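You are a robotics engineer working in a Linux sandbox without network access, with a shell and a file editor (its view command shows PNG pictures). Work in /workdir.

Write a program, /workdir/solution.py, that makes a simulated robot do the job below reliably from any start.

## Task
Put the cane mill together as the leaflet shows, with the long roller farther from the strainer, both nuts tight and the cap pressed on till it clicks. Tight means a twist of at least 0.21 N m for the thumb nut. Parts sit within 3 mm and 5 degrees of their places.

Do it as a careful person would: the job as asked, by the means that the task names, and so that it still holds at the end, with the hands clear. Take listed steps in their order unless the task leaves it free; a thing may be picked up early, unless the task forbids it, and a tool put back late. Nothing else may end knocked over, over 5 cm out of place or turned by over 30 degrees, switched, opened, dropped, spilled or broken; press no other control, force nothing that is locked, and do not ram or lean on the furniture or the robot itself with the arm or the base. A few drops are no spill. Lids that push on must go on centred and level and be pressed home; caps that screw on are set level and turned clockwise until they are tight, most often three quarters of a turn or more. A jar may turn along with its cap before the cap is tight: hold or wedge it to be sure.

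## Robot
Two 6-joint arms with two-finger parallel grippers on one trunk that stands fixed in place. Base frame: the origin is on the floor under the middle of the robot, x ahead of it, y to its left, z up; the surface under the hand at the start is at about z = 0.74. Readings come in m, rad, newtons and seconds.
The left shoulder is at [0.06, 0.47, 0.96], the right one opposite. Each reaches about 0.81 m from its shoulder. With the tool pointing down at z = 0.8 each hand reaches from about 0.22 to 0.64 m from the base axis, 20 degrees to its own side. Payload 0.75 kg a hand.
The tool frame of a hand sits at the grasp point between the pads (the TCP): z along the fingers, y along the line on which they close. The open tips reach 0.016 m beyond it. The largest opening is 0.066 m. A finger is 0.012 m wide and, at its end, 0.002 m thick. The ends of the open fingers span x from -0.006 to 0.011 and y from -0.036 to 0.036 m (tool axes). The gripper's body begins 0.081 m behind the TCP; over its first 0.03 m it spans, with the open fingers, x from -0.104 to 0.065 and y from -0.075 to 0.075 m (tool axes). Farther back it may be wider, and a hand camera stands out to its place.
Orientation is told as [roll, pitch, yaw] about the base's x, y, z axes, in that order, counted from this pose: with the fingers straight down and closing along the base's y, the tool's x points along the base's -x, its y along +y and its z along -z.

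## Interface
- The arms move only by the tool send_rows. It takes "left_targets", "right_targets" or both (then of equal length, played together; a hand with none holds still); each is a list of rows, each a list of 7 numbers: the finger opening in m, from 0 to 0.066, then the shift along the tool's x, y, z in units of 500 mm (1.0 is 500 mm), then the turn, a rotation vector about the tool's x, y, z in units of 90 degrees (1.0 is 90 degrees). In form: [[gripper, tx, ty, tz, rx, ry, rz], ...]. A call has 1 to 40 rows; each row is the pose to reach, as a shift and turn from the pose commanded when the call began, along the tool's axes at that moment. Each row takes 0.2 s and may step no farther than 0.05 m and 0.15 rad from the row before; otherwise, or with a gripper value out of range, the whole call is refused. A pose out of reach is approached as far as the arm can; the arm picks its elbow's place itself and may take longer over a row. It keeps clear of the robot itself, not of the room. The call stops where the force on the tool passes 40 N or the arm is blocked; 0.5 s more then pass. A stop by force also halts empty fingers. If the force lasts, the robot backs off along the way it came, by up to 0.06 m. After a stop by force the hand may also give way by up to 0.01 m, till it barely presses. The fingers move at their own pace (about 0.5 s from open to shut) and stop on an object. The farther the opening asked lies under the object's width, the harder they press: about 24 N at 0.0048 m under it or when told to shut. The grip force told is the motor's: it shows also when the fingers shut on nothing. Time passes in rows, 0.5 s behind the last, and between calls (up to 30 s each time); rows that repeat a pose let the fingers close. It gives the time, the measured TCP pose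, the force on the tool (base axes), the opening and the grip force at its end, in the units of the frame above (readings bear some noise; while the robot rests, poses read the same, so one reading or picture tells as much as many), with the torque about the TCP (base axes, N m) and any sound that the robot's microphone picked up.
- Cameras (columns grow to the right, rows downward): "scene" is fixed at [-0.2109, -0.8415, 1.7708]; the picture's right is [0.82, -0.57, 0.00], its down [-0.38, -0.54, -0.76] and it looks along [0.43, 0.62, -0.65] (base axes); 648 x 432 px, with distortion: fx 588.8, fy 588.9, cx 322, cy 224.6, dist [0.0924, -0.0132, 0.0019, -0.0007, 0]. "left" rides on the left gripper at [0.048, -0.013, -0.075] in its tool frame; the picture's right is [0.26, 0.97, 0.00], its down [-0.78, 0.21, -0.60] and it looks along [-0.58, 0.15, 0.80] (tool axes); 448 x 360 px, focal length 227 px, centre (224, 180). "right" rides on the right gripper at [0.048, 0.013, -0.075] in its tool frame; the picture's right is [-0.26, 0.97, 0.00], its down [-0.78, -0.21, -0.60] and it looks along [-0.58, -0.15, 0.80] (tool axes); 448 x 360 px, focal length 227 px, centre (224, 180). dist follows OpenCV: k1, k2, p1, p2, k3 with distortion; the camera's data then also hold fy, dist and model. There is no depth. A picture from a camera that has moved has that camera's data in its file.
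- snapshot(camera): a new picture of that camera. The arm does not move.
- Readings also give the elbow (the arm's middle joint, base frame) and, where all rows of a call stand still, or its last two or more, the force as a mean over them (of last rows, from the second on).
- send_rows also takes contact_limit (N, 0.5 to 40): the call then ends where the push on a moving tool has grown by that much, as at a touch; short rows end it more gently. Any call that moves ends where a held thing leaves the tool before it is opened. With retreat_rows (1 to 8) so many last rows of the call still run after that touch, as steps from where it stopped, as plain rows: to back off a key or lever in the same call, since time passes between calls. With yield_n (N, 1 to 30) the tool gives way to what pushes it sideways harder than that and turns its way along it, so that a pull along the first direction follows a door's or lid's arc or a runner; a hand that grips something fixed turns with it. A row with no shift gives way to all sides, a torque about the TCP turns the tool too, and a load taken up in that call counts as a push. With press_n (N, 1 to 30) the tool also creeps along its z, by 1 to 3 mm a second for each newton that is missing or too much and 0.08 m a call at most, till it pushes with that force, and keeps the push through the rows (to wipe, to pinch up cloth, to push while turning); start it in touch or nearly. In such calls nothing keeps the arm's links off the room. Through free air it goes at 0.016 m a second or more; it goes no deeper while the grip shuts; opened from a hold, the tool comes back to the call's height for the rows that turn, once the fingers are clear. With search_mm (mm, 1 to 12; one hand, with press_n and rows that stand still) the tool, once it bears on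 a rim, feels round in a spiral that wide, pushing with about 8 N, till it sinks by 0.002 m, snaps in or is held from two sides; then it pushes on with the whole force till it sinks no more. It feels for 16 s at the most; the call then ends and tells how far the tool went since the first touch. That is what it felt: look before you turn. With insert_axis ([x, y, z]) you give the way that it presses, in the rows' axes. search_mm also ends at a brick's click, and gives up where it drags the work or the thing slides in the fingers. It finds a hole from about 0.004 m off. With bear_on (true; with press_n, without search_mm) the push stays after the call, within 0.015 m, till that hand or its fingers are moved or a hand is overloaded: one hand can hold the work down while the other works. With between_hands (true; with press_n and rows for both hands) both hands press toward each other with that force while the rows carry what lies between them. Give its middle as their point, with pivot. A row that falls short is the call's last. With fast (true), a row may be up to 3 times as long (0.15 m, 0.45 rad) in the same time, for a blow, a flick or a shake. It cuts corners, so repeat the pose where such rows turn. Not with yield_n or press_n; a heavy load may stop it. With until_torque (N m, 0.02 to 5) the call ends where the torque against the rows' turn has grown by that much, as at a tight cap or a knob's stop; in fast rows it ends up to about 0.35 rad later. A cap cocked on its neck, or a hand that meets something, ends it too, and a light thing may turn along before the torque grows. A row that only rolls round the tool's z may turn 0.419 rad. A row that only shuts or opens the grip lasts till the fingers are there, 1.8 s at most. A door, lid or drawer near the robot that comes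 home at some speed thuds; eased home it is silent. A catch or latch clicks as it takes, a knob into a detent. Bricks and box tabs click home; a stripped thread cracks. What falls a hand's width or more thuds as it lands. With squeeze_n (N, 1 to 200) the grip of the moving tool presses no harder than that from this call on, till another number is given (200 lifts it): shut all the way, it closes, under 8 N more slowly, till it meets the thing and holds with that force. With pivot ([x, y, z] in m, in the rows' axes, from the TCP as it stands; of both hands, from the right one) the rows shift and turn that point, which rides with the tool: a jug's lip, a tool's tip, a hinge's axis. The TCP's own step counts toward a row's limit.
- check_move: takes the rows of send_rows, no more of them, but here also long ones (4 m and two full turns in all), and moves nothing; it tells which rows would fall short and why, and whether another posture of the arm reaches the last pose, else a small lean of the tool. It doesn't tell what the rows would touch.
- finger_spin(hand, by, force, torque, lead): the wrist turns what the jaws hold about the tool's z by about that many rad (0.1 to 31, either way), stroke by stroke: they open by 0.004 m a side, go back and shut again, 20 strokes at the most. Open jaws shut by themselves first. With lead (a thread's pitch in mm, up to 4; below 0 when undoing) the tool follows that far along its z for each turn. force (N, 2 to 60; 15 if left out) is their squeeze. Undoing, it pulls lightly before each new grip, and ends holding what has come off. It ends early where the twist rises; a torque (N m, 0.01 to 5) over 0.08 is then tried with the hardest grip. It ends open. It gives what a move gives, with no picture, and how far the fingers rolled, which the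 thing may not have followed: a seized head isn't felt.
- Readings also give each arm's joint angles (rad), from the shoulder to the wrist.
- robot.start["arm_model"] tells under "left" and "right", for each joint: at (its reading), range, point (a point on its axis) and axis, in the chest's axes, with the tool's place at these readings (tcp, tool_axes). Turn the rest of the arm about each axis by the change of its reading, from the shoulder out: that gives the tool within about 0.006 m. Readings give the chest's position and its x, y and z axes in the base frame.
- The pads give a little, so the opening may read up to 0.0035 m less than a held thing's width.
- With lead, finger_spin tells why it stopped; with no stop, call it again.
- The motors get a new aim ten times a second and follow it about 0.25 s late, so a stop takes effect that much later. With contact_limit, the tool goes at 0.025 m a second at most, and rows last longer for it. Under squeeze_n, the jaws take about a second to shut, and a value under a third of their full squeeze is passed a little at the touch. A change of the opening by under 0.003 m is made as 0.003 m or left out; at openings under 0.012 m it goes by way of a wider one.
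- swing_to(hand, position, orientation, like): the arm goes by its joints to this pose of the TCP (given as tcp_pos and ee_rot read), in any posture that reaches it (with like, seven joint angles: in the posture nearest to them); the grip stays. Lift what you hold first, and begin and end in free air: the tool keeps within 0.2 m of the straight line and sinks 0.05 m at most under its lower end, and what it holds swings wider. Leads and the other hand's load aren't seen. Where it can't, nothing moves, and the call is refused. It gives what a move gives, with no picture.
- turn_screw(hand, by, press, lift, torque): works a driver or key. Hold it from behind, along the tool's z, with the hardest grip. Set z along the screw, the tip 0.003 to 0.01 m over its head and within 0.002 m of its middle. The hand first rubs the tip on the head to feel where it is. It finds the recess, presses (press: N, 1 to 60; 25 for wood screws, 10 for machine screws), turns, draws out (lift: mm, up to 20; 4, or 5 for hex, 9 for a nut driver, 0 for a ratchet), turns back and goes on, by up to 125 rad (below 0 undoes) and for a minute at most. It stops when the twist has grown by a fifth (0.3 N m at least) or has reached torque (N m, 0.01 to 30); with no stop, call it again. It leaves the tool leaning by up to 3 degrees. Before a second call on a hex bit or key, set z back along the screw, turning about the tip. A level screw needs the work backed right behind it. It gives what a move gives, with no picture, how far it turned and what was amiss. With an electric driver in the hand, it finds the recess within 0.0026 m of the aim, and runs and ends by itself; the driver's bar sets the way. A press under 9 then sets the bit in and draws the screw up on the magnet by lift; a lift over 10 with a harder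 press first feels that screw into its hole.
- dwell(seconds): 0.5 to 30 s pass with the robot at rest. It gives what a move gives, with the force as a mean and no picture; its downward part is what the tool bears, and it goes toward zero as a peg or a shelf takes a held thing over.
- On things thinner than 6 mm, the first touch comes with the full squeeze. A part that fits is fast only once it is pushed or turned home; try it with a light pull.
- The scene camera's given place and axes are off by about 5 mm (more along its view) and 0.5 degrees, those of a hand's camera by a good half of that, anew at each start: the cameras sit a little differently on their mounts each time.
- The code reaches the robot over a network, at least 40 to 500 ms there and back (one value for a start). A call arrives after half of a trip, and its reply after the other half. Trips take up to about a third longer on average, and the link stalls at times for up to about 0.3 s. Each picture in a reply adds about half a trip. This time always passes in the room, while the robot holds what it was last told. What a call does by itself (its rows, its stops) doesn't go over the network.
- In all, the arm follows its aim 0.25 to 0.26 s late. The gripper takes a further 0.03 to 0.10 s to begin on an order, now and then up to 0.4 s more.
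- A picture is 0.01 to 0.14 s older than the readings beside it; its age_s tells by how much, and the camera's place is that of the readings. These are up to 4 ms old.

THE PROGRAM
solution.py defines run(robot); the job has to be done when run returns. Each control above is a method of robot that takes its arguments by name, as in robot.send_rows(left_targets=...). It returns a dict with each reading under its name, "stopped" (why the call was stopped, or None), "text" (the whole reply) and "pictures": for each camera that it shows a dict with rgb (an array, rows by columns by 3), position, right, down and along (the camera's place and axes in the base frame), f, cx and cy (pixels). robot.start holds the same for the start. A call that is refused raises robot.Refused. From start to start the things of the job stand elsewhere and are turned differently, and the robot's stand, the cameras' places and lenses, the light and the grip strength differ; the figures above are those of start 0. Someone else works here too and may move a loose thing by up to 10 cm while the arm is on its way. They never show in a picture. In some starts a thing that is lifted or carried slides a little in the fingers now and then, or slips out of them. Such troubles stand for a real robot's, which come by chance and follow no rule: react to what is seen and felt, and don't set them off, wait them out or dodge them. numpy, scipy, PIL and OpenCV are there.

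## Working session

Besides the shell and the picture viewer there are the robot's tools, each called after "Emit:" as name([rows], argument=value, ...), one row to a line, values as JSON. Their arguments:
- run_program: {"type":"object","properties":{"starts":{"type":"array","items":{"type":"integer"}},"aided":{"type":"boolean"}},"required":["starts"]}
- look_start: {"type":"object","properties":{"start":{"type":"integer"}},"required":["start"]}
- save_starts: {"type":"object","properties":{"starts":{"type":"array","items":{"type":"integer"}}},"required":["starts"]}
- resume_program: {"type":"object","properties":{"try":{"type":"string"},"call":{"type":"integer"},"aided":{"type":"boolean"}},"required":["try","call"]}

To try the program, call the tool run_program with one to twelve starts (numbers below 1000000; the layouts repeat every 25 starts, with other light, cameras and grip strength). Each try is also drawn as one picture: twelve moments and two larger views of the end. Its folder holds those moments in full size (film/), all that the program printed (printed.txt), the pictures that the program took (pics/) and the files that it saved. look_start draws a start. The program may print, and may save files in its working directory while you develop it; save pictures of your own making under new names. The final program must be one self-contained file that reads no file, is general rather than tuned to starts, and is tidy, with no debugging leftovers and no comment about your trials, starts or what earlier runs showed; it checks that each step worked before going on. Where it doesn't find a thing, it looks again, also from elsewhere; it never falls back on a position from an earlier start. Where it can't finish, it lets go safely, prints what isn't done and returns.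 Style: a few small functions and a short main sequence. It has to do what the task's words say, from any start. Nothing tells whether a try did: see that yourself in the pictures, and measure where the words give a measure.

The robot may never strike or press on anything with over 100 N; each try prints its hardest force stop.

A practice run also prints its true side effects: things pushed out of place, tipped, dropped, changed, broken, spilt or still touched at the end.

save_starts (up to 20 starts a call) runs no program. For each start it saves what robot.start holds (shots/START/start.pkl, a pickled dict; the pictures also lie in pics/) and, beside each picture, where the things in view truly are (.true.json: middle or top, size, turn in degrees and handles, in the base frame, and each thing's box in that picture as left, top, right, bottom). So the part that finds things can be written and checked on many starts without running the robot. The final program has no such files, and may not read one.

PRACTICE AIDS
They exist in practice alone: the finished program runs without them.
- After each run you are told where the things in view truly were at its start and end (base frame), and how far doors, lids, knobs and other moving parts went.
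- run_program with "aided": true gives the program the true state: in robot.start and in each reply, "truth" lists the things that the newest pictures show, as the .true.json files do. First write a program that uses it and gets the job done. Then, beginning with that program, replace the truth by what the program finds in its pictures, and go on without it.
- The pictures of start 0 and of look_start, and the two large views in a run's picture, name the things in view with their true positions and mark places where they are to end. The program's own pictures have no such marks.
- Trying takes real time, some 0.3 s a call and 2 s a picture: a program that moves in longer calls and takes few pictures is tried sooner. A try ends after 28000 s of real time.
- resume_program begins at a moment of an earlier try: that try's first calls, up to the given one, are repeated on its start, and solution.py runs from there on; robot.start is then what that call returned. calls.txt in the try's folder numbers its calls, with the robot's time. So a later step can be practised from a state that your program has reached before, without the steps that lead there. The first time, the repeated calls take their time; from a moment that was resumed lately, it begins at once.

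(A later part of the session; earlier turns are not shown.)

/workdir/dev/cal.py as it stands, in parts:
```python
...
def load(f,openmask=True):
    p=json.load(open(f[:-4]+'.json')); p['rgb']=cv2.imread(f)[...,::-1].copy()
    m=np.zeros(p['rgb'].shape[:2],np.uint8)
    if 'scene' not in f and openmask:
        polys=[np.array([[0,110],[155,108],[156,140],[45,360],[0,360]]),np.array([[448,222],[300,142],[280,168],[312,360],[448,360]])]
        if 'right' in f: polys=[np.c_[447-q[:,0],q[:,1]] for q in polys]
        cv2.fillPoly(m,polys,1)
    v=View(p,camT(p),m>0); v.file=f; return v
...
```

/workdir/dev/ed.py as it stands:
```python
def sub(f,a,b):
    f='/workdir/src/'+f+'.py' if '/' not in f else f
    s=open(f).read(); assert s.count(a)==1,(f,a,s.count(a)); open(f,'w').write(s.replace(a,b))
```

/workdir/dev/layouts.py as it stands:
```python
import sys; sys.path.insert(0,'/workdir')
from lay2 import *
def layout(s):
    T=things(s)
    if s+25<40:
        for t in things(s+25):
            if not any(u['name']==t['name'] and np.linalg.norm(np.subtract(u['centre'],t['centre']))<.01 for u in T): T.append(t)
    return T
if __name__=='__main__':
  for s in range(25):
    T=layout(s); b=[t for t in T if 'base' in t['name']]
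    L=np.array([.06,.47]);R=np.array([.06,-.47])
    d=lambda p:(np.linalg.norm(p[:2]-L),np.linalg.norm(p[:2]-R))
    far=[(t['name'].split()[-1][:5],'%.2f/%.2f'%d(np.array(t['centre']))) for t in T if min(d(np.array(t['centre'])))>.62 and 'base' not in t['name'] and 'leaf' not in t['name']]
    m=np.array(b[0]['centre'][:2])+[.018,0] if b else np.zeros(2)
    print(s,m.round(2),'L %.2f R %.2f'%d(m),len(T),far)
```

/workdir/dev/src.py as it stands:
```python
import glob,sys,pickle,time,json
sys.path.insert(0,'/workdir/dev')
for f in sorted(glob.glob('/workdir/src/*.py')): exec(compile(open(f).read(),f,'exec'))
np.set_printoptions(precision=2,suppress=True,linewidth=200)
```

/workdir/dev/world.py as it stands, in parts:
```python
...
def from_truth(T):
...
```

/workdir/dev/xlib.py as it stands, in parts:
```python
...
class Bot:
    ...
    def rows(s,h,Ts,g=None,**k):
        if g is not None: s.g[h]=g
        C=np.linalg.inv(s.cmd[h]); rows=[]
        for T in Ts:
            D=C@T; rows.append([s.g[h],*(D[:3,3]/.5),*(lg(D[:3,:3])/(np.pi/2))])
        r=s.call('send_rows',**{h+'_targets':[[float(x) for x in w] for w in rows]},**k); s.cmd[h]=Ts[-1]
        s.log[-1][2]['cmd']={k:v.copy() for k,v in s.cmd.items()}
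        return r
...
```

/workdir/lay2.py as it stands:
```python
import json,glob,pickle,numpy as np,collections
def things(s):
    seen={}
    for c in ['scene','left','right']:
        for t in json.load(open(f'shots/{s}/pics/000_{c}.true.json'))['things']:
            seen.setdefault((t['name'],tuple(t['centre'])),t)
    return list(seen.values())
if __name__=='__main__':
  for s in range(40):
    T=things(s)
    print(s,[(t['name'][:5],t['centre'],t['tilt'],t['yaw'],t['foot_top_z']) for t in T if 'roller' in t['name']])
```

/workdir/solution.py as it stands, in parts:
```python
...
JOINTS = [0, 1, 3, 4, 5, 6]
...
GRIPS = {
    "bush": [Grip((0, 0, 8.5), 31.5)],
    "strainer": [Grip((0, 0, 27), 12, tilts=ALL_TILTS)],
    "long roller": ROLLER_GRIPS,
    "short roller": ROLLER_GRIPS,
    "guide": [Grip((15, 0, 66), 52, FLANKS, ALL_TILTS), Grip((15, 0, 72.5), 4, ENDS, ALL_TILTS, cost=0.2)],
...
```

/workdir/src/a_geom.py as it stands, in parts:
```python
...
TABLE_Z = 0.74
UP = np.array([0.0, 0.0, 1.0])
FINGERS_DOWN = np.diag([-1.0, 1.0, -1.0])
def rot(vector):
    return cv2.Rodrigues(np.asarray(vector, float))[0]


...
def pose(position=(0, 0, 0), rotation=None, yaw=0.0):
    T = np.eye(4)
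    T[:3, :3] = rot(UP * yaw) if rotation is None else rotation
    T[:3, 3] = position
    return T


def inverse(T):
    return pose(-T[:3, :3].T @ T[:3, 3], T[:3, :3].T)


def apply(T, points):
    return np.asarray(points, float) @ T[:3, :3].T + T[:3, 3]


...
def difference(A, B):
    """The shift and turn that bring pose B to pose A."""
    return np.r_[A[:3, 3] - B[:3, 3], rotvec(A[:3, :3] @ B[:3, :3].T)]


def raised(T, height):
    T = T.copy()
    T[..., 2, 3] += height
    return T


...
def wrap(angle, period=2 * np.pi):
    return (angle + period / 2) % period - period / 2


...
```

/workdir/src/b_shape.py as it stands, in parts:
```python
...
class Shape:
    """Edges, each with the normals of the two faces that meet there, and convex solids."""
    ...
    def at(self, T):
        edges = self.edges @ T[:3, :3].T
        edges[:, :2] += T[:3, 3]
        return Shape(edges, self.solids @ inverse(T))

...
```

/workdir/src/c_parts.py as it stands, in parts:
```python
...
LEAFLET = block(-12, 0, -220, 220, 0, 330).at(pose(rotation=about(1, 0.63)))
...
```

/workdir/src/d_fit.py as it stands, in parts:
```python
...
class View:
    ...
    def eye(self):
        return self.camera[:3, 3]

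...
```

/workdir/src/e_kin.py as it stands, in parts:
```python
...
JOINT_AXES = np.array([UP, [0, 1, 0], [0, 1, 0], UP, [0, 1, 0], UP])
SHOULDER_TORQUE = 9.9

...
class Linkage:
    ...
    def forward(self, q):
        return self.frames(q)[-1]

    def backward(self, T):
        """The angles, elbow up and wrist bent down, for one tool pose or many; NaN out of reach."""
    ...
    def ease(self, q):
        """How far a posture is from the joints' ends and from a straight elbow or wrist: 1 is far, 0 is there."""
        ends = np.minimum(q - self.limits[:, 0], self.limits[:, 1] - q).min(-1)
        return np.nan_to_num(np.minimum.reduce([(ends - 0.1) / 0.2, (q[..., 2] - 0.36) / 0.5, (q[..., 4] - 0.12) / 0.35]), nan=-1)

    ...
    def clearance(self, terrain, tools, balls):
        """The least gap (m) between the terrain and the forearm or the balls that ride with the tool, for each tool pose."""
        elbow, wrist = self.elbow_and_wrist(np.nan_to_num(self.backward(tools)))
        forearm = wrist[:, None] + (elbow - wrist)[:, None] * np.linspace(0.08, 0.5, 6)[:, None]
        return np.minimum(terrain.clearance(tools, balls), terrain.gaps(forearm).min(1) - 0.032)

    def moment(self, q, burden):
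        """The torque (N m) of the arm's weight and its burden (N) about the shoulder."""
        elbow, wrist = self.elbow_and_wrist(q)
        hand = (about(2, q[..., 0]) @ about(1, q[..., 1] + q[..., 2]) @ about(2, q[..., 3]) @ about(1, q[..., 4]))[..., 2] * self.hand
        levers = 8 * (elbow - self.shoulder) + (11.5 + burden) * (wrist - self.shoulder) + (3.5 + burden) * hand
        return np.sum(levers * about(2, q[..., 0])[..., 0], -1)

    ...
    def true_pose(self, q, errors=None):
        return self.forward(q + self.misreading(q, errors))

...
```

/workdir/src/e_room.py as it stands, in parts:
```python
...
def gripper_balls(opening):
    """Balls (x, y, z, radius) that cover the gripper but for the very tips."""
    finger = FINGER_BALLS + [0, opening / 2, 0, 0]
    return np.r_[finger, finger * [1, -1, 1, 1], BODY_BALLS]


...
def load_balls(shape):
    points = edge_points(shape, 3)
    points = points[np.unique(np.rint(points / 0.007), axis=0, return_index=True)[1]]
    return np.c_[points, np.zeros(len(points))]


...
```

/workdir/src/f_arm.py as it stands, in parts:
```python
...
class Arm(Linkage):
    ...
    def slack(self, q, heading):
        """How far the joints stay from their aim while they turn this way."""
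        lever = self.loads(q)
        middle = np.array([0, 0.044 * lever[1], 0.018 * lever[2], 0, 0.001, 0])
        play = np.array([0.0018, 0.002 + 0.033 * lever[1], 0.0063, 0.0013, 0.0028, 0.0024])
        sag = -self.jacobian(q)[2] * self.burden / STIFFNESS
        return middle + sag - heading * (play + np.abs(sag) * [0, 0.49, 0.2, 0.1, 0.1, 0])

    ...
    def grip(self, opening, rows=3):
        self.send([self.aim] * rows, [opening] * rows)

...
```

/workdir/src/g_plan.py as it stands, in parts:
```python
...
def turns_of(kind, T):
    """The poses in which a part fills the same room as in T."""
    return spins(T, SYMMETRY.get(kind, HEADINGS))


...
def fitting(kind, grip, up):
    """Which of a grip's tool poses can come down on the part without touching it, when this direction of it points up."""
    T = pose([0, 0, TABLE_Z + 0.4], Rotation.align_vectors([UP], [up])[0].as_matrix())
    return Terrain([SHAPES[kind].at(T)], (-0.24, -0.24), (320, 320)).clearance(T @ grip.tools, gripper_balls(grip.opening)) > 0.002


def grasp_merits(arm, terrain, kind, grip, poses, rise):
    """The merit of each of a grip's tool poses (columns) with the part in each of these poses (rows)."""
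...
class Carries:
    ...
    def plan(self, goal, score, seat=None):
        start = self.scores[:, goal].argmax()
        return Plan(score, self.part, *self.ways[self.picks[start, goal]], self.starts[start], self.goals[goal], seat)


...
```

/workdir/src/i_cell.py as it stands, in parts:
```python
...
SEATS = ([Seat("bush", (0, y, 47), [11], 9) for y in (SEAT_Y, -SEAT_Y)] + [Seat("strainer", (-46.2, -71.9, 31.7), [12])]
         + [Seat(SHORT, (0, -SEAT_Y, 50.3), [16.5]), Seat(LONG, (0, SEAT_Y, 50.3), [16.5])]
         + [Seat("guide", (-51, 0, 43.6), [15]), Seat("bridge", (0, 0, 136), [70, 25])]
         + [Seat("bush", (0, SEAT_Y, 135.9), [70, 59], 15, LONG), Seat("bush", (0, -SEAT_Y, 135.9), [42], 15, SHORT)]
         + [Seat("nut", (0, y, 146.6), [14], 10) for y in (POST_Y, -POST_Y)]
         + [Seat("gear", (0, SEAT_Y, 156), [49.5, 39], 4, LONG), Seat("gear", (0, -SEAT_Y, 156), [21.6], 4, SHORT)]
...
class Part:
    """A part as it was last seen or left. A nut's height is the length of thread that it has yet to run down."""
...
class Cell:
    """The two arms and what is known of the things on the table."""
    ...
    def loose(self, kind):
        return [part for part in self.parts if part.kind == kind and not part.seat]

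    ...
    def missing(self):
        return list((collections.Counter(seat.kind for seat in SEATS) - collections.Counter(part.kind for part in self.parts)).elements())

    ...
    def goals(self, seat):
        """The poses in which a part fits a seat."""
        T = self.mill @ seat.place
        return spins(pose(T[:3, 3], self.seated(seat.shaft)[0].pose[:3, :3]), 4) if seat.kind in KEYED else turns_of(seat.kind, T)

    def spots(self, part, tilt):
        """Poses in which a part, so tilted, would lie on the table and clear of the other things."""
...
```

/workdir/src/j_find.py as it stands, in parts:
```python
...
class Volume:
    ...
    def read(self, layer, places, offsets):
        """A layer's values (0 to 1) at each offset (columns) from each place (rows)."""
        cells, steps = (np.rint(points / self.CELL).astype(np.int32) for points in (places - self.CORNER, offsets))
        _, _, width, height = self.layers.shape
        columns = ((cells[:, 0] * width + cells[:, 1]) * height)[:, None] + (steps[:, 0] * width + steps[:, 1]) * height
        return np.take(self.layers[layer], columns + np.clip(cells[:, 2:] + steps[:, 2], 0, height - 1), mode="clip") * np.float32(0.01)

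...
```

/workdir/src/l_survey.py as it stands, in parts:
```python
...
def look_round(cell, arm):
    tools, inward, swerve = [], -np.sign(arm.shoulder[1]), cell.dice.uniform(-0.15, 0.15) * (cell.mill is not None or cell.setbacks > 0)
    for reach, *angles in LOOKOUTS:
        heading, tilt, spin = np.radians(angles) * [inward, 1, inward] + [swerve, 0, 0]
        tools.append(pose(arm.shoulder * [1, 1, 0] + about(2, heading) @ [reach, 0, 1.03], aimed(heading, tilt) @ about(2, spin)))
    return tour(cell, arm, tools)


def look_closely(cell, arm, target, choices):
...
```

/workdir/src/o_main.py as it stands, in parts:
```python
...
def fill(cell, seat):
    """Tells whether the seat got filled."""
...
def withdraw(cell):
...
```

```bash
cd /workdir && mkdir -p dev/worlds && cp /tmp/world*.pkl dev/worlds/ && cat > dev/mock.py <<'EOF'
exec(open('/workdir/dev/src.py').read()); exec(open('/workdir/dev/world.py').read())
import os, traceback, resource
from layouts import layout
np.set_printoptions(precision=1,suppress=True,linewidth=200)
LOG=[]
def P(*a): LOG.append(' '.join(map(str,a)))
def mm(d): return np.round(np.asarray(d) * 1e3, 1)
def note(*a): pass
def truth(*a): pass
def extra(r): return ''
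class Mock:
    class Refused(Exception): pass
    def __init__(s,start):
        s.start=start; s.state={k:v for k,v in start.items() if k not in('pictures','arm_model')}; s.cmd={}; s.q={}; s.t=0; s.calls=0; s.pics=0; s.width=.03; s.low=(1,'')
    def bind(s,cell):
        s.cell=cell; s.arms={a.side:a for a in cell.arms}
        for a in cell.arms: s.q[a.side]=a.q.copy(); s.cmd[a.side]=a.forward(a.q)
    def send_rows(s,**k):
        side='left' if 'left_targets' in k else 'right'; rows=np.array(k[side+'_targets']); a=s.arms[side]; assert 1<=len(rows)<=40,len(rows); assert np.isfinite(rows).all()
        prev=np.eye(4); q=s.q[side]; s.calls+=1; qs=[]
        for r in rows:
            D=pose(r[1:4]*.5,rot(r[4:]*np.pi/2)); g=difference(D,prev); prev=D
            if np.linalg.norm(g[:3])>.05 or np.linalg.norm(g[3:])>.15 or not 0<=r[0]<=.066: raise s.Refused('row %s'%g)
            c=a.backward(s.cmd[side]@D)
            if np.isnan(c).any(): P('!! unreachable row'); continue
            c=q+wrap(c-q)
            if np.any(c<a.limits[:,0]) or np.any(c>a.limits[:,1]): P('!! limit',c.round(2))
            if np.abs(c-q).max()>.35: P('!! jump',(c-q).round(2))
            new=np.clip(q,c+a.slack(q,np.ones(6)),c+a.slack(q,-np.ones(6)))
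            if new[1]<q[1] and a.moment(q,a.burden)>10.5:
                if q[1]-new[1]>.03: P('!! overloaded %.1f by %.2f'%(a.moment(q,a.burden),q[1]-new[1]))
                new[1]=q[1]
            q=new; qs.append(q)
        if s.terrain is not None and qs:
            balls=gripper_balls(a.width) if s.load is None else np.r_[gripper_balls(a.width),load_balls(s.load)]
            gap=a.clearance(s.terrain,np.array([a.true_pose(x) for x in qs]),balls); 
            if gap[2:].min(initial=1)<min(.004,gap[0]-.001): P('!! close',mm(gap.min()),gap.argmin(),len(gap))
        s.cmd[side]=s.cmd[side]@prev; s.q[side]=q; T=a.forward(q); s.t+=.2*len(rows)+.8
        j=np.zeros(7); j[JOINTS]=q*a.signs
        nut=[p for p in s.cell.parts if p.kind=='nut' and p.seat and p.height<.0003 and np.linalg.norm(p.pose[:3,3]-T[:3,3])<.04]
        s.state.update({side+'_tcp_pos':T[:3,3],side+'_ee_rot':Rotation.from_matrix(T[:3,:3]@FINGERS_DOWN).as_euler('xyz'),side+'_joint angles':j,
            side+'_gripper_width':rows[-1,0] if rows[-1,0]>0 else s.width,side+'_wrist_torque':[0,0,.5 if nut else .1],'stopped':None,'text':'click' if s.pressing else '','time_s':round(s.t)})
        return dict(s.state)
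    def snapshot(s,camera):
        a=s.arms[camera]; C=a.forward(s.q[camera])@a.given_mount; s.t+=1; s.pics+=1
        return {'pictures':{camera:{**s.start['pictures'][camera],'position':C[:3,3],'right':C[:3,0],'down':C[:3,1],'along':C[:3,2]}}}
    terrain=None; pressing=False
def fit(shape,guess,views,doubt,*a,**k): return guess,.8,300
def find_mount(arm,p): arm.mount=arm.given_mount.copy()
_carry,_travel,_inspect,_press,_secure=carry,Cell.travel,inspect,press,secure
def carry(cell,plan): R.width=plan.grip.width; _carry(cell,plan)
def secure(cell,part): R.width=.03; _secure(cell,part)
def travel(self,arm,T,terrain,load=None,**k):
    R.terrain,R.load=terrain,load
    try: _travel(self,arm,T,terrain,load,**k)
    finally: R.terrain=None
Cell.travel=travel
def inspect(cell,arm,part):
    place,T=_inspect(cell,arm,part)
    if part.kind=='bush' and not hasattr(part,'seen'): part.seen=1; T=raised(T,.003)
    return place,raised(T,part.height) if part.kind=='nut' else T
def press(*a): R.pressing=True; _press(*a); R.pressing=False
def identify(cell,views,seat=None):
    cell.parts+=[p for p in ALL if p not in cell.parts]
def world(cell,s):
    if os.path.exists(f'/workdir/dev/worlds/world{s}.pkl'):
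        cell.mill,parts,fx,cell.table,errs=pickle.load(open(f'/workdir/dev/worlds/world{s}.pkl','rb')); cell.fixtures=[Shape(*f) for f in fx]; cell.parts=[Part(*p) for p in parts]
    else:
        T=layout(s); cell.mill,parts,others=from_truth([t for t in T if t['name']!='leaflet']); cell.parts=[Part(k,T) for k,T,_ in parts]; cell.fixtures=others+[LEAFLET.at(pose([*(np.array(t['centre'][:2])-[.096,0]),TABLE_Z])) for t in T if t['name']=='leaflet']
    places = np.array([part.pose[:2, 3] for part in cell.parts] + [cell.mill[:2, 3]])
    cell.area = np.maximum(places.min(0), [0.25, -0.5]), np.minimum(places.max(0), [0.58, 0.5])
def start(s):
    global R,ALL
    R=Mock(pickle.load(open(f'/workdir/shots/{s}/start.pkl','rb'))); cell=Cell(R); R.bind(cell); LOG.clear()
    return cell
if __name__=='__main__':
  for s in map(int,[a for a in sys.argv[1:] if a[0]!='-']):
    cell=start(s); t0=time.process_time(); out=[]
    try:
        for arm in cell.arms: look_round(cell,arm)
        world(cell,s); ALL=list(cell.parts); m=cell.mill; cell.mill=None
        n=[len(look_closely(cell,arm,apply(m,.05*UP),MILL_VIEWS)) for arm in cell.arms[::-1]]; cell.mill=m
        out.append(f'survey {R.t:.0f}s views {n} missing {cell.missing()}')
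        for seat in SEATS:
            if not cell.loose(seat.kind): P('none'); continue
            if not fill(cell,seat):
                out.append('FAILED '+seat.kind); p=cell.loose(seat.kind)[0]; p.pose,p.seat=cell.goals(seat)[0],seat
        withdraw(cell)
    except Exception: out.append(traceback.format_exc()[-900:])
    open(f'/tmp/mock{s}.txt','w').write('\n'.join(LOG))
    print('##',s,*out,'sim %.0f calls %d pics %d cpu %.0f MB %d'%(R.t,R.calls,R.pics,time.process_time()-t0,resource.getrusage(0).ru_maxrss//1024))
    last=''
    for l in LOG:
        if l.startswith('====='): last=l[6:]; 
        if l.startswith(('!!','SETBACK')) or (l.startswith('=====') and ('RELAY' in l or float(l.split('score ')[1][:4])<.4 or '-v' in sys.argv)): print('  ',l[:150] if l[0]=='=' else l[:60]+' @'+last[:20])
    sys.stdout.flush()
EOF
export OMP_NUM_THREADS=1 OPENBLAS_NUM_THREADS=1; timeout 550 python dev/mock.py 0 -v 2>&1 | head -70
```

```text
nut: no nut is within reach
nut: no nut is within reach
nut: no nut is within reach
nut: no nut is within reach
nut: no nut is within reach
nut: no nut is within reach
nut: no nut is within reach
nut: no nut is within reach
gear: a pose is out of reach
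gear: a pose is out of reach
gear: a pose is out of reach
gear: a pose is out of reach
gear: a pose is out of reach
## 0 survey 231s views [6, 6] missing [] FAILED nut sim 2466 calls 652 pics 246 cpu 55 MB 258
   ===== bush right seat score 1.53 w 31.5 from [312.3  97.3 740.2] tilts [28, 28] t 184
   ===== bush left seat score 1.46 w 31.5 from [263.6 180.1 740.8] tilts [28, 28] t 236
   ===== strainer left seat score 1.43 w 12.0 from [605.6  98.  740.5] tilts [35, 35] t 390
   ===== short roller left seat score 1.54 w 47.5 from [481.9 462.9 740.5] tilts [28, 28] t 433
   ===== long roller left seat score 1.40 w 15.6 from [368.6 446.1 740.4] tilts [20, 20] t 493
   ===== guide right seat score 1.09 w 52.0 from [264.4 -49.6 740.5] tilts [41, 41] t 311
   ===== bridge left RELAY score 0.38 w 48.0 from [451.4 291.4 741.5] tilts [0, 0] t 565
   ===== bridge left seat score 0.98 w 48.0 from [443.6 286.6 740. ] tilts [28, 28] t 659
   ===== bush left seat score 1.56 w 31.5 from [283.8 365.6 741.5] tilts [20, 20] t 736
   ===== bush right seat score 1.57 w 31.5 from [ 315.4 -171.5  739.5] tilts [20, 20] t 625
   ===== nut left seat score 1.59 w 30.0 from [353.7 246.7 740.3] tilts [10, 10] t 841
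   SETBACK no nut is within reach @nut left seat score 
   SETBACK no nut is within reach @nut left seat score 
   SETBACK no nut is within reach @nut left seat score 
   SETBACK no nut is within reach @nut left seat score 
   SETBACK no nut is within reach @nut left seat score 
   SETBACK no nut is within reach @nut left seat score 
   SETBACK no nut is within reach @nut left seat score 
   SETBACK no nut is within reach @nut left seat score 
   ===== gear right seat score 1.51 w 26.0 from [ 473.6 -223.   738.1] tilts [35, 35] t 934
   ===== gear right seat score 1.56 w 26.0 from [ 312.  -313.1  739.3] tilts [20, 20] t 1613
   SETBACK a pose is out of reach @gear right seat scor
   ===== gear right seat score 1.67 w 26.0 from [308.6 -28.4 740. ] tilts [20, 20] t 1729
   SETBACK a pose is out of reach @gear right seat scor
   ===== gear right seat score 1.78 w 26.0 from [308.6 -28.4 740. ] tilts [20, 20] t 1843
   SETBACK a pose is out of reach @gear right seat scor
   ===== gear right seat score 1.89 w 26.0 from [308.6 -28.4 740. ] tilts [20, 20] t 1960
   SETBACK a pose is out of reach @gear right seat scor
   ===== gear right seat score 2.00 w 26.0 from [308.6 -28.4 740. ] tilts [28, 28] t 2072
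   SETBACK a pose is out of reach @gear right seat scor
   ===== gear right seat score 2.09 w 26.0 from [308.6 -73.3 740. ] tilts [28, 28] t 2186
   ===== crank right seat score 1.29 w 21.2 from [ 440.7 -388.4  737.9] tilts [20, 20] t 2253
   ===== cap right seat score 1.22 w 24.4 from [ 481.3 -306.4  739. ] tilts [28, 28] t 2381
```

```bash
cd /workdir && grep -n -A14 "gear right seat score 1.56" /tmp/mock0.txt | cut -c1-170; grep -n -B3 "SETBACK no nut" /tmp/mock0.txt | head -8; cat > /tmp/q.py <<'EOF'
exec(open('/workdir/dev/mock.py').read().split("if __name__")[0])
cell=start(0); world(cell,0)
for seat in SEATS[:9]:
    p=cell.loose(seat.kind)[0]; p.pose,p.seat=cell.goals(seat)[0],seat
p=[p for p in cell.loose('nut') if p.pose[0,3]>.5][0]; ter=cell.terrain(p)
np.set_printoptions(precision=2)
for arm in cell.arms:
    g=GRIPS['nut'][0]; S=turns_of('nut',p.pose); tools=S[:,None]@g.tools
    m=grasp_merits(arm,ter,'nut',g,S,.03); e=arm.ease(arm.backward(tools))
    print(arm.side,dict(zip(FALLEN_TILTS,zip(m.max(0).round(2).tolist(),e.max(0).round(2).tolist()))))
print(fitting('nut',g,(0,0,20)))
print(cell.area,len(cell.spots(p,0)))
EOF
python /tmp/q.py
```

```text
241:===== gear right seat score 1.56 w 26.0 from [ 312.  -313.1  739.3] tilts [20, 20] t 1613
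242- travel risk 0.8 3 5
243- see [0. 0. 0. 0. 0. 0.] f 0.80
244- see [0. 0. 0. 0. 0. 0.] f 0.80
245- grasp err [ 0.   0.  -0.  -0.6  0.4 -0.8]
246- lift moment 5.2
247- goal merit 1.06
248- travel risk 0.8 5 3
249-  turn short roller [   0.     0.     0.     0.     0.  -785.4] f 0.80 300 yaw -120
250- mill [0. 0. 0.] f 0.80 ERR [ -2.7  -2.9  61.6  -0.1  -0.1 785.4]
251-  turn short roller [   0.     0.     0.     0.     0.  -785.4] f 0.80 300 yaw -165
252- mill [0. 0. 0.] f 0.80 ERR [  -0.3   -0.4   30.4   58.5 -118.2  917.6]
253- centre [[-0.9, -1.0, 25.4], [-1.0, -1.1, 23.4], [-1.0, -1.1, 23.2], [-1.0, -1.1, 23.2]] [ 206.5 -228.3  292.5]
254- sink 18.6 [[-0.7, -0.6, 15.7]] [ 202.5 -223.9  287. ]
255- sink 16.0 [[-0.7, -0.6, 13.1]] [ 200.6 -221.9  284.9]
195- turned 2 0.3 w 30.0 [ 0.  -0.   0.1] 0.5
196- placed [0. 0. 0. 0. 0. 0.] f 0.80 0.80
197- relay 0 2156 first -1.00 onward 0.83 [ 263.6 -388.4]
198:SETBACK no nut is within reach
199- recheck mill [0. 0. 0. 0. 0. 0.] f 0.80 300
200- relay 0 2156 first -1.00 onward 0.89 [ 263.6 -388.4]
201:SETBACK no nut is within reach
202- recheck mill [0. 0. 0. 0. 0. 0.] f 0.80 300
left {-45: (-0.25, -0.25), -30: (-1.0, -1.0), -15: (-1.0, -1.0), 0: (-1.0, -1.0), 10: (-1.0, -1.0), 20: (-1.0, -1.0), 28: (-1.0, -1.0), 35: (-1.0, -1.0), 41: (-0.55, -0.55), 50: (-0.21, -0.17), 60: (-0.37, -0.1), 70: (-0.27, -0.27), 80: (-0.62, -0.62), 90: (-1.0, -1.0), -90: (-1.0, -1.0), -75: (-0.49, -0.49), -60: (-0.38, -0.11), 105: (-1.0, -1.0), 120: (-1.0, -1.0)}
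right {-45: (-0.47, -0.07), -30: (-1.0, -1.0), -15: (-1.0, -1.0), 0: (-1.0, -1.0), 10: (-1.0, -1.0), 20: (-1.0, -1.0), 28: (-1.0, -1.0), 35: (-0.57, -0.57), 41: (-0.28, -0.16), 50: (-0.45, 0.11), 60: (-0.41, 0.01), 70: (-0.23, -0.18), 80: (-0.54, -0.54), 90: (-0.94, -0.94), -90: (-1.0, -1.0), -75: (-0.41, -0.41), -60: (-0.43, -0.01), 105: (-1.0, -1.0), 120: (-1.0, -1.0)}
[ True  True  True  True  True  True  True  True  True  True  True  True  True  True  True  True  True  True  True]
(array([ 0.26, -0.39]), array([0.58, 0.46])) 2036
```

```bash
cd /workdir && cat >> /tmp/q.py <<'EOF'
arm=cell.arms[1]; print(arm.limits, arm.upper, arm.fore, arm.hand, arm.shoulder, p.pose[:3,3])
for j in (7,8,9,10,11):
    q=arm.backward(tools[:,j]); e=arm.ease(q)
    for i in np.argsort(-e)[:3]:
        print(FALLEN_TILTS[j],i*15,q[i],e[i].round(2),arm.ease(arm.backward(raised(tools[i,j],.03))).round(2),mm(arm.clearance(ter,tools[i:i+1,j],gripper_balls(g.opening))),mm(ter.clearance(tools[i:i+1,j],gripper_balls(g.opening))))
EOF
python /tmp/q.py | tail -22
```

```text
(array([ 0.26, -0.39]), array([0.58, 0.46])) 2036
[[-3.05  3.05]
 [-1.82  1.22]
 [ 0.03  3.11]
 [-3.05  3.05]
 [-1.83  2.2 ]
 [-3.05  3.05]] [0.06 0.   0.3 ] 0.2999558906346631 0.199721616530111 [ 0.06 -0.47  0.96] [ 0.6  -0.01  0.74]
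35 45 [ 0.71  1.24  0.6  -0.02  0.7   0.04] -0.57 -0.28 [-11.] [-11.]
35 60 [ 0.66  1.27  0.53  0.24  0.77 -0.4 ] -0.75 -0.45 [-6.3] [-6.3]
35 30 [ 0.76  1.29  0.49 -0.27  0.8   0.47] -0.84 -0.53 [-19.2] [-19.2]
41 45 [ 0.71  1.15  0.81 -0.04  0.46  0.06] -0.16 0.15 [-74.9] [-74.9]
41 60 [ 0.65  1.18  0.76  0.38  0.54 -0.55] -0.28 0.02 [-14.4] [-14.4]
41 30 [ 0.77  1.19  0.74 -0.43  0.57  0.64] -0.34 -0.03 [-35.4] [-35.4]
50 45 [ 0.71  1.1   1.01 -0.15  0.16  0.17] 0.11 0.23 [-93.9] [-93.9]
50 60 [ 0.64  1.12  0.96  0.86  0.31 -1.03] -0.01 0.32 [-94.] [-94.]
50 30 [ 0.79  1.13  0.94 -0.9   0.36  1.11] -0.06 0.27 [-93.9] [-93.9]
60 60 [ 0.63  1.12  1.09  1.89  0.29 -2.07] 0.01 0.37 [-113.7] [-113.7]
60 30 [ 0.8   1.13  1.07 -1.77  0.33  1.98] -0.04 0.32 [-113.7] [-113.7]
60 45 [ 0.71  1.1   1.14 -2.95  0.14  2.97] -0.07 -0.03 [-113.7] [-113.7]
70 60 [ 0.62  1.16  1.15  2.42  0.47 -2.59] -0.18 0.21 [-128.9] [-128.9]
70 30 [ 0.81  1.17  1.12 -2.29  0.5   2.5 ] -0.23 0.16 [-134.] [-134.]
70 75 [ 0.53  1.24  0.96  1.83  0.65 -2.16] -0.6 -0.2 [-37.5] [-37.5]
```

```bash
cd /workdir && python - <<'EOF'
import pickle,glob,numpy as np
np.set_printoptions(precision=0,suppress=True,linewidth=200)
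E=np.array([e for f in glob.glob('dev/worlds/*.pkl') for e in pickle.load(open(f,'rb'))[4]])*1e3
print(E.std(0),E.min(0),E.max(0),sep='\n')
s=pickle.load(open('shots/0/start.pkl','rb')); print(s['arm_model']['left']['range'])
EOF
python - <<'EOF'
import sys; sys.path.insert(0,'/workdir/dev')
from ed import sub
sub('e_kin','''        ends = np.minimum(q - self.limits[:, 0], self.limits[:, 1] - q).min(-1)
        return np.nan_to_num(np.minimum.reduce([(ends - 0.1) / 0.2, (q[..., 2] - 0.36) / 0.5, (q[..., 4] - 0.12) / 0.35]), nan=-1)''',
'''        ends = (np.minimum(q - self.errors[:6] - self.limits[:, 0], self.limits[:, 1] + self.errors[:6] - q) - END_MARGINS).min(-1)
        return np.nan_to_num(np.minimum.reduce([ends / 0.15, (q[..., 2] - 0.36) / 0.5, (q[..., 4] - 0.12) / 0.35]), nan=-1)''')
sub('e_kin','''SHOULDER_TORQUE = 9.9''','''END_MARGINS = np.array([0.1, 0.01, 0.1, 0.1, 0.1, 0.1])
SHOULDER_TORQUE = 9.9''')
sub('/workdir/dev/mock.py','''Cell.travel=travel''','''Cell.travel=travel
Cell.sight_turn=lambda self,view,part,seen,cover: seen@inverse(self.mill)@part.pose''')
sub('/workdir/dev/mock.py','''def start(s):''','''MOST_SETBACKS=1
def print(*a,**k):
    import builtins
    if len(a)>1 or not a[0][0].islower(): builtins.print(*a,**k)
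def start(s):''')
EOF
export OMP_NUM_THREADS=1 OPENBLAS_NUM_THREADS=1; (timeout 570 python dev/mock.py 0 1 2 3 4 5 6 7 8 9 10 11 12 > /tmp/a.txt 2>&1 &  timeout 570 python dev/mock.py 13 14 15 16 17 18 19 20 21 22 23 24 > /tmp/b.txt 2>&1; wait); cat /tmp/a.txt /tmp/b.txt | uniq | cut -c1-200
```

```text
[14.  6.  6. 38. 22. 39.  5.  4.  5.  4.]
[-36.  -8.  -9. -80. -47. -66. -12.  -8. -11. -11.]
[23. 12. 15. 88. 46. 94.  6.  9. 13.  4.]
[[-3.05433, 3.05433], [-1.81514, 1.22173], [0.0, 0.0], [0.03491, 3.10669], [-3.05433, 3.05433], [-1.8326, 2.19911], [-3.05433, 3.05433]]
## 0 survey 231s views [6, 6] missing [] FAILED nut sim 1519 calls 430 pics 151 cpu 31 MB 258
   ===== bridge left RELAY score 0.38 w 48.0 from [451.4 291.4 741.5] tilts [0, 0] t 565
   SETBACK no nut is within reach @nut left seat score 
## 1 survey 232s views [6, 6] missing [] sim 1765 calls 514 pics 154 cpu 28 MB 261
   ===== bridge left RELAY score 0.33 w 48.0 from [428.9 433.6 739.5] tilts [0, 0] t 638
## 2 survey 231s views [6, 6] missing [] sim 1784 calls 514 pics 154 cpu 32 MB 264
   ===== short roller right RELAY score 0.32 w 15.6 from [640.1 -35.8 741. ] tilts [41, 41] t 452
   !! limit [ 0.4  1.1  0.3  0.6  2.2 -2.2] @short roller right R
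   !! limit [ 0.4  1.1  0.3  0.6  2.3 -2.2] @short roller right R
   !! close -61.6 25 40 @short roller right R
   !! limit [ 0.4  1.1  0.3  0.6  2.3 -2.2] @short roller right R
   !! limit [ 0.4  0.9  0.5  0.5  2.2 -2.3] @short roller right s
   !! limit [ 0.4  0.8  0.5  0.5  2.2 -2.3] @short roller right s
   !! limit [ 0.4  0.8  0.6  0.5  2.2 -2.3] @short roller right s
   !! limit [ 0.4  0.8  0.6  0.5  2.2 -2.2] @short roller right s
## 3 survey 235s views [6, 6] missing [] FAILED strainer sim 1823 calls 511 pics 156 cpu 33 MB 267
   SETBACK no strainer is within reach @bush right seat scor
   ===== bridge left RELAY score 0.41 w 48.0 from [385.7 197.2 740.7] tilts [1, 0] t 620
   ===== bridge left RELAY score 0.41 w 48.0 from [381.4 200.2 740. ] tilts [0, 0] t 659
## 4 survey 230s views [6, 6] missing [] FAILED gear sim 1659 calls 459 pics 147 cpu 48 MB 299
   SETBACK no gear is within reach @gear right seat scor
## 5 survey 233s views [6, 6] missing [] sim 1777 calls 509 pics 150 cpu 31 MB 332
## 6 survey 231s views [6, 6] missing [] FAILED crank sim 1666 calls 462 pics 147 cpu 37 MB 333
   SETBACK no crank is within reach @gear right seat scor
## 7 survey 232s views [6, 6] missing [] sim 1769 calls 501 pics 159 cpu 29 MB 333
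   SETBACK the long roller cannot be set in as it is held @long roller left sea
## 8 survey 233s views [6, 6] missing [] sim 1721 calls 483 pics 150 cpu 29 MB 333
   !! limit [-0.8  0.7  0.4  0.3  2.2 -2.1] @long roller left sea
   !! limit [-0.8  0.7  0.4  0.3  2.3 -2.2] @long roller left sea
   !! limit [-0.8  0.7  0.5  0.3  2.2 -2.3] @long roller left sea
## 9 survey 229s views [6, 6] missing [] FAILED bridge sim 1704 calls 482 pics 150 cpu 32 MB 333
   ===== long roller left RELAY score 0.57 w 47.5 from [628. 144. 740.] tilts [41, 41] t 494
   !! limit [-0.9  0.9  0.5 -0.7  2.2  2. ] @long roller left REL
   !! limit [-0.9  0.9  0.5 -0.6  2.3  2.1] @long roller left REL
   !! limit [-0.9  0.9  0.5 -0.6  2.3  2.2] @long roller left REL
   !! limit [-1.   0.9  0.5 -0.5  2.4  2.3] @long roller left REL
   !! limit [-1.   0.9  0.5 -0.5  2.4  2.4] @long roller left REL
   !! limit [-1.   0.9  0.5 -0.4  2.4  2.5] @long roller left REL
   !! limit [-1.   0.9  0.6 -0.4  2.3  2.5] @long roller left REL
   SETBACK no bridge is within reach @guide left seat scor
## 10 survey 229s views [6, 6] missing [] sim 1694 calls 478 pics 150 cpu 27 MB 333
## 11 survey 235s views [6, 6] missing [] FAILED long roller sim 1962 calls 555 pics 162 cpu 39 MB 333
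   ===== short roller right RELAY score 0.43 w 15.6 from [657.7 -39.3 739.8] tilts [50, 50] t 457
   ===== long roller left RELAY score 0.39 w 47.5 from [554.9 110.5 752.6] tilts [30, 0] t 552
   SETBACK there is no room to put the long roller down @long roller left REL
   !! overloaded 12.8 by 0.06 @guide right seat sco
   !! overloaded 12.8 by 0.09 @guide right seat sco
   !! overloaded 12.8 by 0.12 @guide right seat sco
   !! overloaded 12.8 by 0.15 @guide right seat sco
   !! overloaded 12.8 by 0.18 @guide right seat sco
   !! overloaded 12.8 by 0.21 @guide right seat sco
   !! overloaded 12.8 by 0.24 @guide right seat sco
   !! overloaded 12.8 by 0.27 @guide right seat sco
   !! jump [ 0.  -0.4 -0.  -0.  -0.  -0. ] @guide right seat sco
   !! overloaded 12.8 by 0.30 @guide right seat sco
   !! jump [ 0.  -0.4 -0.  -0.  -0.  -0. ] @guide right seat sco
   !! overloaded 12.8 by 0.33 @guide right seat sco
   !! jump [ 0.  -0.4 -0.  -0.  -0.  -0. ] @guide right seat sco
   !! overloaded 12.8 by 0.36 @guide right seat sco
   !! jump [ 0.  -0.5 -0.  -0.  -0.  -0. ] @guide right seat sco
   !! overloaded 12.8 by 0.39 @guide right seat sco
   !! jump [ 0.  -0.5 -0.  -0.  -0.  -0. ] @guide right seat sco
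   !! overloaded 12.8 by 0.42 @guide right seat sco
   !! jump [ 0.  -0.5 -0.  -0.  -0.  -0. ] @guide right seat sco
   !! overloaded 12.8 by 0.44 @guide right seat sco
   !! jump [ 0.  -0.5 -0.  -0.  -0.  -0. ] @guide right seat sco
   !! overloaded 12.8 by 0.47 @guide right seat sco
   !! jump [ 0.  -0.6 -0.  -0.  -0.  -0. ] @guide right seat sco
   !! overloaded 12.9 by 0.50 @guide right seat sco
   !! jump [ 0.  -0.6 -0.  -0.  -0.  -0. ] @guide right seat sco
   !! overloaded 12.9 by 0.53 @guide right seat sco
   !! jump [ 0.  -0.6 -0.  -0.  -0.  -0. ] @guide right seat sco
   !! overloaded 12.9 by 0.56 @guide right seat sco
   !! jump [ 0.  -0.7 -0.  -0.  -0.  -0. ] @guide right seat sco
   !! overloaded 12.9 by 0.59 @guide right seat sco
   !! jump [ 0.  -0.7 -0.  -0.  -0.  -0. ] @guide right seat sco
   !! overloaded 12.9 by 0.62 @guide right seat sco
   !! jump [ 0.  -0.7 -0.  -0.  -0.  -0. ] @guide right seat sco
   !! overloaded 12.9 by 0.65 @guide right seat sco
   !! jump [ 0.  -0.8 -0.  -0.  -0.  -0. ] @guide right seat sco
   !! overloaded 12.9 by 0.68 @guide right seat sco
   !! jump [ 0.  -0.8 -0.  -0.  -0.  -0. ] @guide right seat sco
   !! overloaded 12.9 by 0.70 @guide right seat sco
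   !! jump [ 0.  -0.8 -0.  -0.  -0.  -0. ] @guide right seat sco
   !! overloaded 12.9 by 0.73 @guide right seat sco
   !! jump [ 0.  -0.8 -0.  -0.  -0.  -0. ] @guide right seat sco
   !! overloaded 12.9 by 0.76 @guide right seat sco
   !! jump [ 0.  -0.9 -0.  -0.  -0.  -0. ] @guide right seat sco
   !! overloaded 12.9 by 0.79 @guide right seat sco
   !! jump [ 0.  -0.9 -0.  -0.  -0.  -0. ] @guide right seat sco
   !! overloaded 12.9 by 0.82 @guide right seat sco
   !! jump [ 0.  -0.9 -0.  -0.  -0.  -0. ] @guide right seat sco
   !! overloaded 12.9 by 0.85 @guide right seat sco
   !! jump [ 0.  -0.9 -0.  -0.  -0.  -0. ] @guide right seat sco
   !! overloaded 12.9 by 0.88 @guide right seat sco
   !! jump [ 0. -1. -0. -0. -0. -0.] @guide right seat sco
   !! overloaded 12.9 by 0.90 @guide right seat sco
   !! jump [ 0. -1. -0. -0. -0. -0.] @guide right seat sco
   !! overloaded 12.9 by 0.93 @guide right seat sco
   !! jump [ 0. -1. -0. -0. -0. -0.] @guide right seat sco
   !! overloaded 12.9 by 0.96 @guide right seat sco
   !! jump [ 0.  -1.1 -0.  -0.  -0.  -0. ] @guide right seat sco
   !! overloaded 12.9 by 0.99 @guide right seat sco
   !! jump [ 0.  -1.1 -0.  -0.  -0.  -0. ] @guide right seat sco
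   !! overloaded 12.9 by 1.02 @guide right seat sco
   !! jump [ 0.  -1.1 -0.  -0.  -0.  -0. ] @guide right seat sco
   !! overloaded 12.9 by 1.05 @guide right seat sco
   !! jump [ 0.  -1.1 -0.  -0.  -0.  -0. ] @guide right seat sco
   !! overloaded 12.9 by 1.07 @guide right seat sco
   !! jump [ 0.  -1.2 -0.  -0.  -0.  -0. ] @guide right seat sco
   !! overloaded 12.9 by 1.10 @guide right seat sco
   !! jump [ 0.  -1.2 -0.  -0.  -0.  -0. ] @guide right seat sco
   !! overloaded 12.9 by 1.13 @guide right seat sco
   !! jump [ 0.  -1.2 -0.  -0.  -0.  -0. ] @guide right seat sco
   !! overloaded 12.9 by 1.16 @guide right seat sco
   !! jump [ 0.  -1.3 -0.  -0.  -0.  -0. ] @guide right seat sco
   !! overloaded 12.9 by 1.19 @guide right seat sco
   !! jump [ 0.  -1.3 -0.  -0.  -0.  -0. ] @guide right seat sco
   !! overloaded 12.9 by 1.21 @guide right seat sco
   !! jump [ 0.  -1.3 -0.  -0.  -0.  -0. ] @guide right seat sco
   !! overloaded 12.9 by 1.24 @guide right seat sco
   !! jump [ 0.  -1.3 -0.  -0.  -0.  -0. ] @guide right seat sco
   !! overloaded 12.9 by 1.27 @guide right seat sco
   !! jump [ 0.  -1.4 -0.  -0.  -0.  -0. ] @guide right seat sco
   !! overloaded 12.9 by 1.30 @guide right seat sco
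   !! jump [ 0.  -1.4 -0.  -0.  -0.  -0. ] @guide right seat sco
   !! overloaded 12.9 by 1.33 @guide right seat sco
   !! jump [ 0.  -1.4 -0.  -0.  -0.  -0. ] @guide right seat sco
   !! overloaded 12.9 by 1.35 @guide right seat sco
   !! jump [ 0.  -1.4 -0.  -0.  -0.  -0. ] @guide right seat sco
   !! overloaded 12.9 by 1.38 @guide right seat sco
   !! jump [ 0.  -1.4 -0.  -0.  -0.  -0. ] @guide right seat sco
   !! overloaded 12.9 by 1.38 @guide right seat sco
   !! jump [ 0.  -1.4  0.   0.  -0.  -0. ] @guide right seat sco
   !! overloaded 12.8 by 1.38 @guide right seat sco
   !! jump [ 0.  -1.4  0.   0.   0.  -0. ] @guide right seat sco
   !! overloaded 12.8 by 1.38 @guide right seat sco
   !! jump [ 0.  -1.4  0.   0.   0.  -0. ] @guide right seat sco
   !! overloaded 12.7 by 1.39 @guide right seat sco
   !! jump [ 0.  -1.5  0.   0.   0.  -0. ] @guide right seat sco
   !! overloaded 12.6 by 1.39 @guide right seat sco
   !! jump [ 0.  -1.5  0.   0.   0.  -0. ] @guide right seat sco
   !! overloaded 12.4 by 1.39 @guide right seat sco
   !! jump [ 0.  -1.5  0.   0.   0.  -0. ] @guide right seat sco
   !! overloaded 12.3 by 1.39 @guide right seat sco
   !! jump [ 0.  -1.5  0.   0.   0.  -0. ] @guide right seat sco
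   !! overloaded 12.2 by 1.39 @guide right seat sco
   !! jump [ 0.  -1.5  0.   0.   0.  -0. ] @guide right seat sco
   !! overloaded 12.1 by 1.39 @guide right seat sco
   !! jump [ 0.  -1.5  0.   0.   0.  -0. ] @guide right seat sco
   !! overloaded 12.0 by 1.39 @guide right seat sco
   !! jump [ 0.  -1.5  0.   0.   0.  -0. ] @guide right seat sco
   !! overloaded 11.9 by 1.40 @guide right seat sco
   !! jump [ 0.  -1.5  0.   0.   0.  -0. ] @guide right seat sco
   !! overloaded 11.7 by 1.40 @guide right seat sco
   !! jump [ 0.  -1.5  0.   0.   0.  -0. ] @guide right seat sco
   !! overloaded 11.6 by 1.40 @guide right seat sco
   !! jump [ 0.  -1.5  0.   0.   0.  -0. ] @guide right seat sco
   !! overloaded 11.5 by 1.40 @guide right seat sco
   !! jump [ 0.  -1.5  0.   0.   0.  -0. ] @guide right seat sco
   !! overloaded 11.4 by 1.40 @guide right seat sco
   !! jump [ 0.  -1.5  0.   0.   0.  -0. ] @guide right seat sco
   !! overloaded 11.2 by 1.40 @guide right seat sco
   !! jump [ 0.  -1.5  0.   0.   0.  -0. ] @guide right seat sco
   !! overloaded 11.1 by 1.40 @guide right seat sco
   !! jump [ 0.  -1.5  0.   0.   0.  -0. ] @guide right seat sco
   !! overloaded 11.0 by 1.41 @guide right seat sco
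   !! jump [ 0.  -1.5  0.   0.   0.  -0. ] @guide right seat sco
   !! overloaded 10.8 by 1.41 @guide right seat sco
   !! jump [ 0.  -1.5  0.   0.   0.  -0. ] @guide right seat sco
   !! overloaded 10.7 by 1.41 @guide right seat sco
   !! jump [ 0.  -1.5  0.   0.   0.  -0. ] @guide right seat sco
   !! overloaded 10.5 by 1.41 @guide right seat sco
   !! jump [ 0.  -1.5  0.   0.   0.  -0. ] @guide right seat sco
   !! close -70.0 29 40 @guide right seat sco
   ===== bridge left RELAY score 0.46 w 48.0 from [486.3 312.6 740.2] tilts [0, 0] t 602
   ===== bush left RELAY score 0.65 w 31.5 from [382.  195.6 737.4] tilts [10, 10] t 880
   ===== nut left RELAY score 0.34 w 30.0 from [409.9 310.3 738.7] tilts [0, 0] t 1394
## 12 survey 230s views [6, 6] missing [] sim 1715 calls 480 pics 154 cpu 32 MB 333
   !! overloaded 11.9 by 0.06 @long roller left sea
   !! overloaded 12.0 by 0.06 @long roller left sea
   !! overloaded 12.1 by 0.06 @long roller left sea
   ===== guide left RELAY score 0.45 w 4.0 from [639.1  53.  741.1] tilts [41, 41] t 566
## 13 survey 232s views [6, 6] missing [] sim 1714 calls 482 pics 150 cpu 28 MB 256
## 14 survey 231s views [6, 6] missing [] sim 1770 calls 503 pics 150 cpu 29 MB 258
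## 15 survey 232s views [6, 6] missing [] sim 1756 calls 495 pics 151 cpu 27 MB 260
   !! overloaded 13.3 by 0.05 @short roller left se
   !! close 2.4 3 7 @short roller left se
## 16 survey 239s views [6, 6] missing [] sim 1656 calls 468 pics 150 cpu 27 MB 262
   !! limit [-0.3  0.7  0.7 -1.1  2.2  1.8] @long roller left sea
   !! limit [-0.3  0.7  0.7 -1.1  2.3  1.8] @long roller left sea
   !! limit [-0.3  0.7  0.6 -1.1  2.3  1.8] @long roller left sea
   !! limit [-0.3  0.7  0.7 -1.1  2.3  1.8] @long roller left sea
   !! limit [-0.3  0.7  0.7 -1.   2.3  1.9] @long roller left sea
   !! limit [-0.3  0.7  0.8 -0.9  2.2  2. ] @long roller left sea
   !! limit [-0.3  0.6  1.  -0.9  2.2  2. ] @guide left seat scor
   !! limit [-0.3  0.5  1.  -0.9  2.2  2. ] @guide left seat scor
   !! limit [-0.3  0.5  1.  -0.9  2.2  1.9] @guide left seat scor
## 17 survey 230s views [6, 6] missing ['bush'] sim 1605 calls 444 pics 142 cpu 27 MB 263
## 18 survey 235s views [6, 6] missing [] FAILED strainer FAILED short roller sim 1825 calls 501 pics 154 cpu 45 MB 267
   SETBACK no strainer is within reach @bush right seat scor
   SETBACK no short roller is within reach @bush right seat scor
   ===== guide right RELAY score 0.58 w 4.0 from [ 587.  -178.8  741. ] tilts [10, 10] t 491
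   ===== bridge left RELAY score 0.42 w 48.0 from [397.  279.3 742.1] tilts [0, 0] t 558
## 19 survey 239s views [6, 6] missing [] FAILED bridge sim 1842 calls 518 pics 150 cpu 32 MB 270
   ===== short roller left RELAY score 0.25 w 15.6 from [680.9  85.5 739.6] tilts [60, 60] t 244
   SETBACK no bridge is within reach @guide left seat scor
## 20 Traceback (most recent call last):
  File "/workdir/dev/mock.py", line 86, in <module>
    world(cell,s); ALL=list(cell.parts); m=cell.mill; cell.mill=None
    ~~~~~^^^^^^^^
  File "/workdir/dev/mock.py", line 71, in world
    places = np.array([part.pose[:2, 3] for part in cell.parts] + [cell.mill[:2, 3]])
                                                                   ~~~~~~~~~^^^^^^^
TypeError: 'NoneType' object is not subscriptable
 sim 122 calls 25 pics 20 cpu 2 MB 270
## 21 survey 235s views [6, 6] missing [] sim 1888 calls 526 pics 158 cpu 35 MB 270
   ===== bridge left RELAY score 0.21 w 48.0 from [567.7 404.5 736.5] tilts [0, 0] t 631
   ===== nut left RELAY score 0.32 w 30.0 from [388.8 352.5 736. ] tilts [0, 0] t 1309
## 22 survey 235s views [6, 6] missing [] sim 1746 calls 493 pics 150 cpu 27 MB 270
## 23 survey 232s views [6, 6] missing [] sim 1742 calls 487 pics 150 cpu 32 MB 270
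## 24 survey 234s views [6, 6] missing [] FAILED bridge sim 1768 calls 490 pics 150 cpu 33 MB 270
   ===== long roller left RELAY score 0.00 w 47.5 from [540.8 178.1 755.8] tilts [13, 80] t 513
   !! close -109.0 10 40 @long roller left REL
   !! overloaded 11.5 by 0.04 @long roller left REL
   !! overloaded 11.2 by 0.04 @long roller left REL
   !! overloaded 11.2 by 0.05 @long roller left REL
   !! overloaded 11.3 by 0.05 @long roller left REL
   SETBACK no bridge is within reach @guide left seat scor
```

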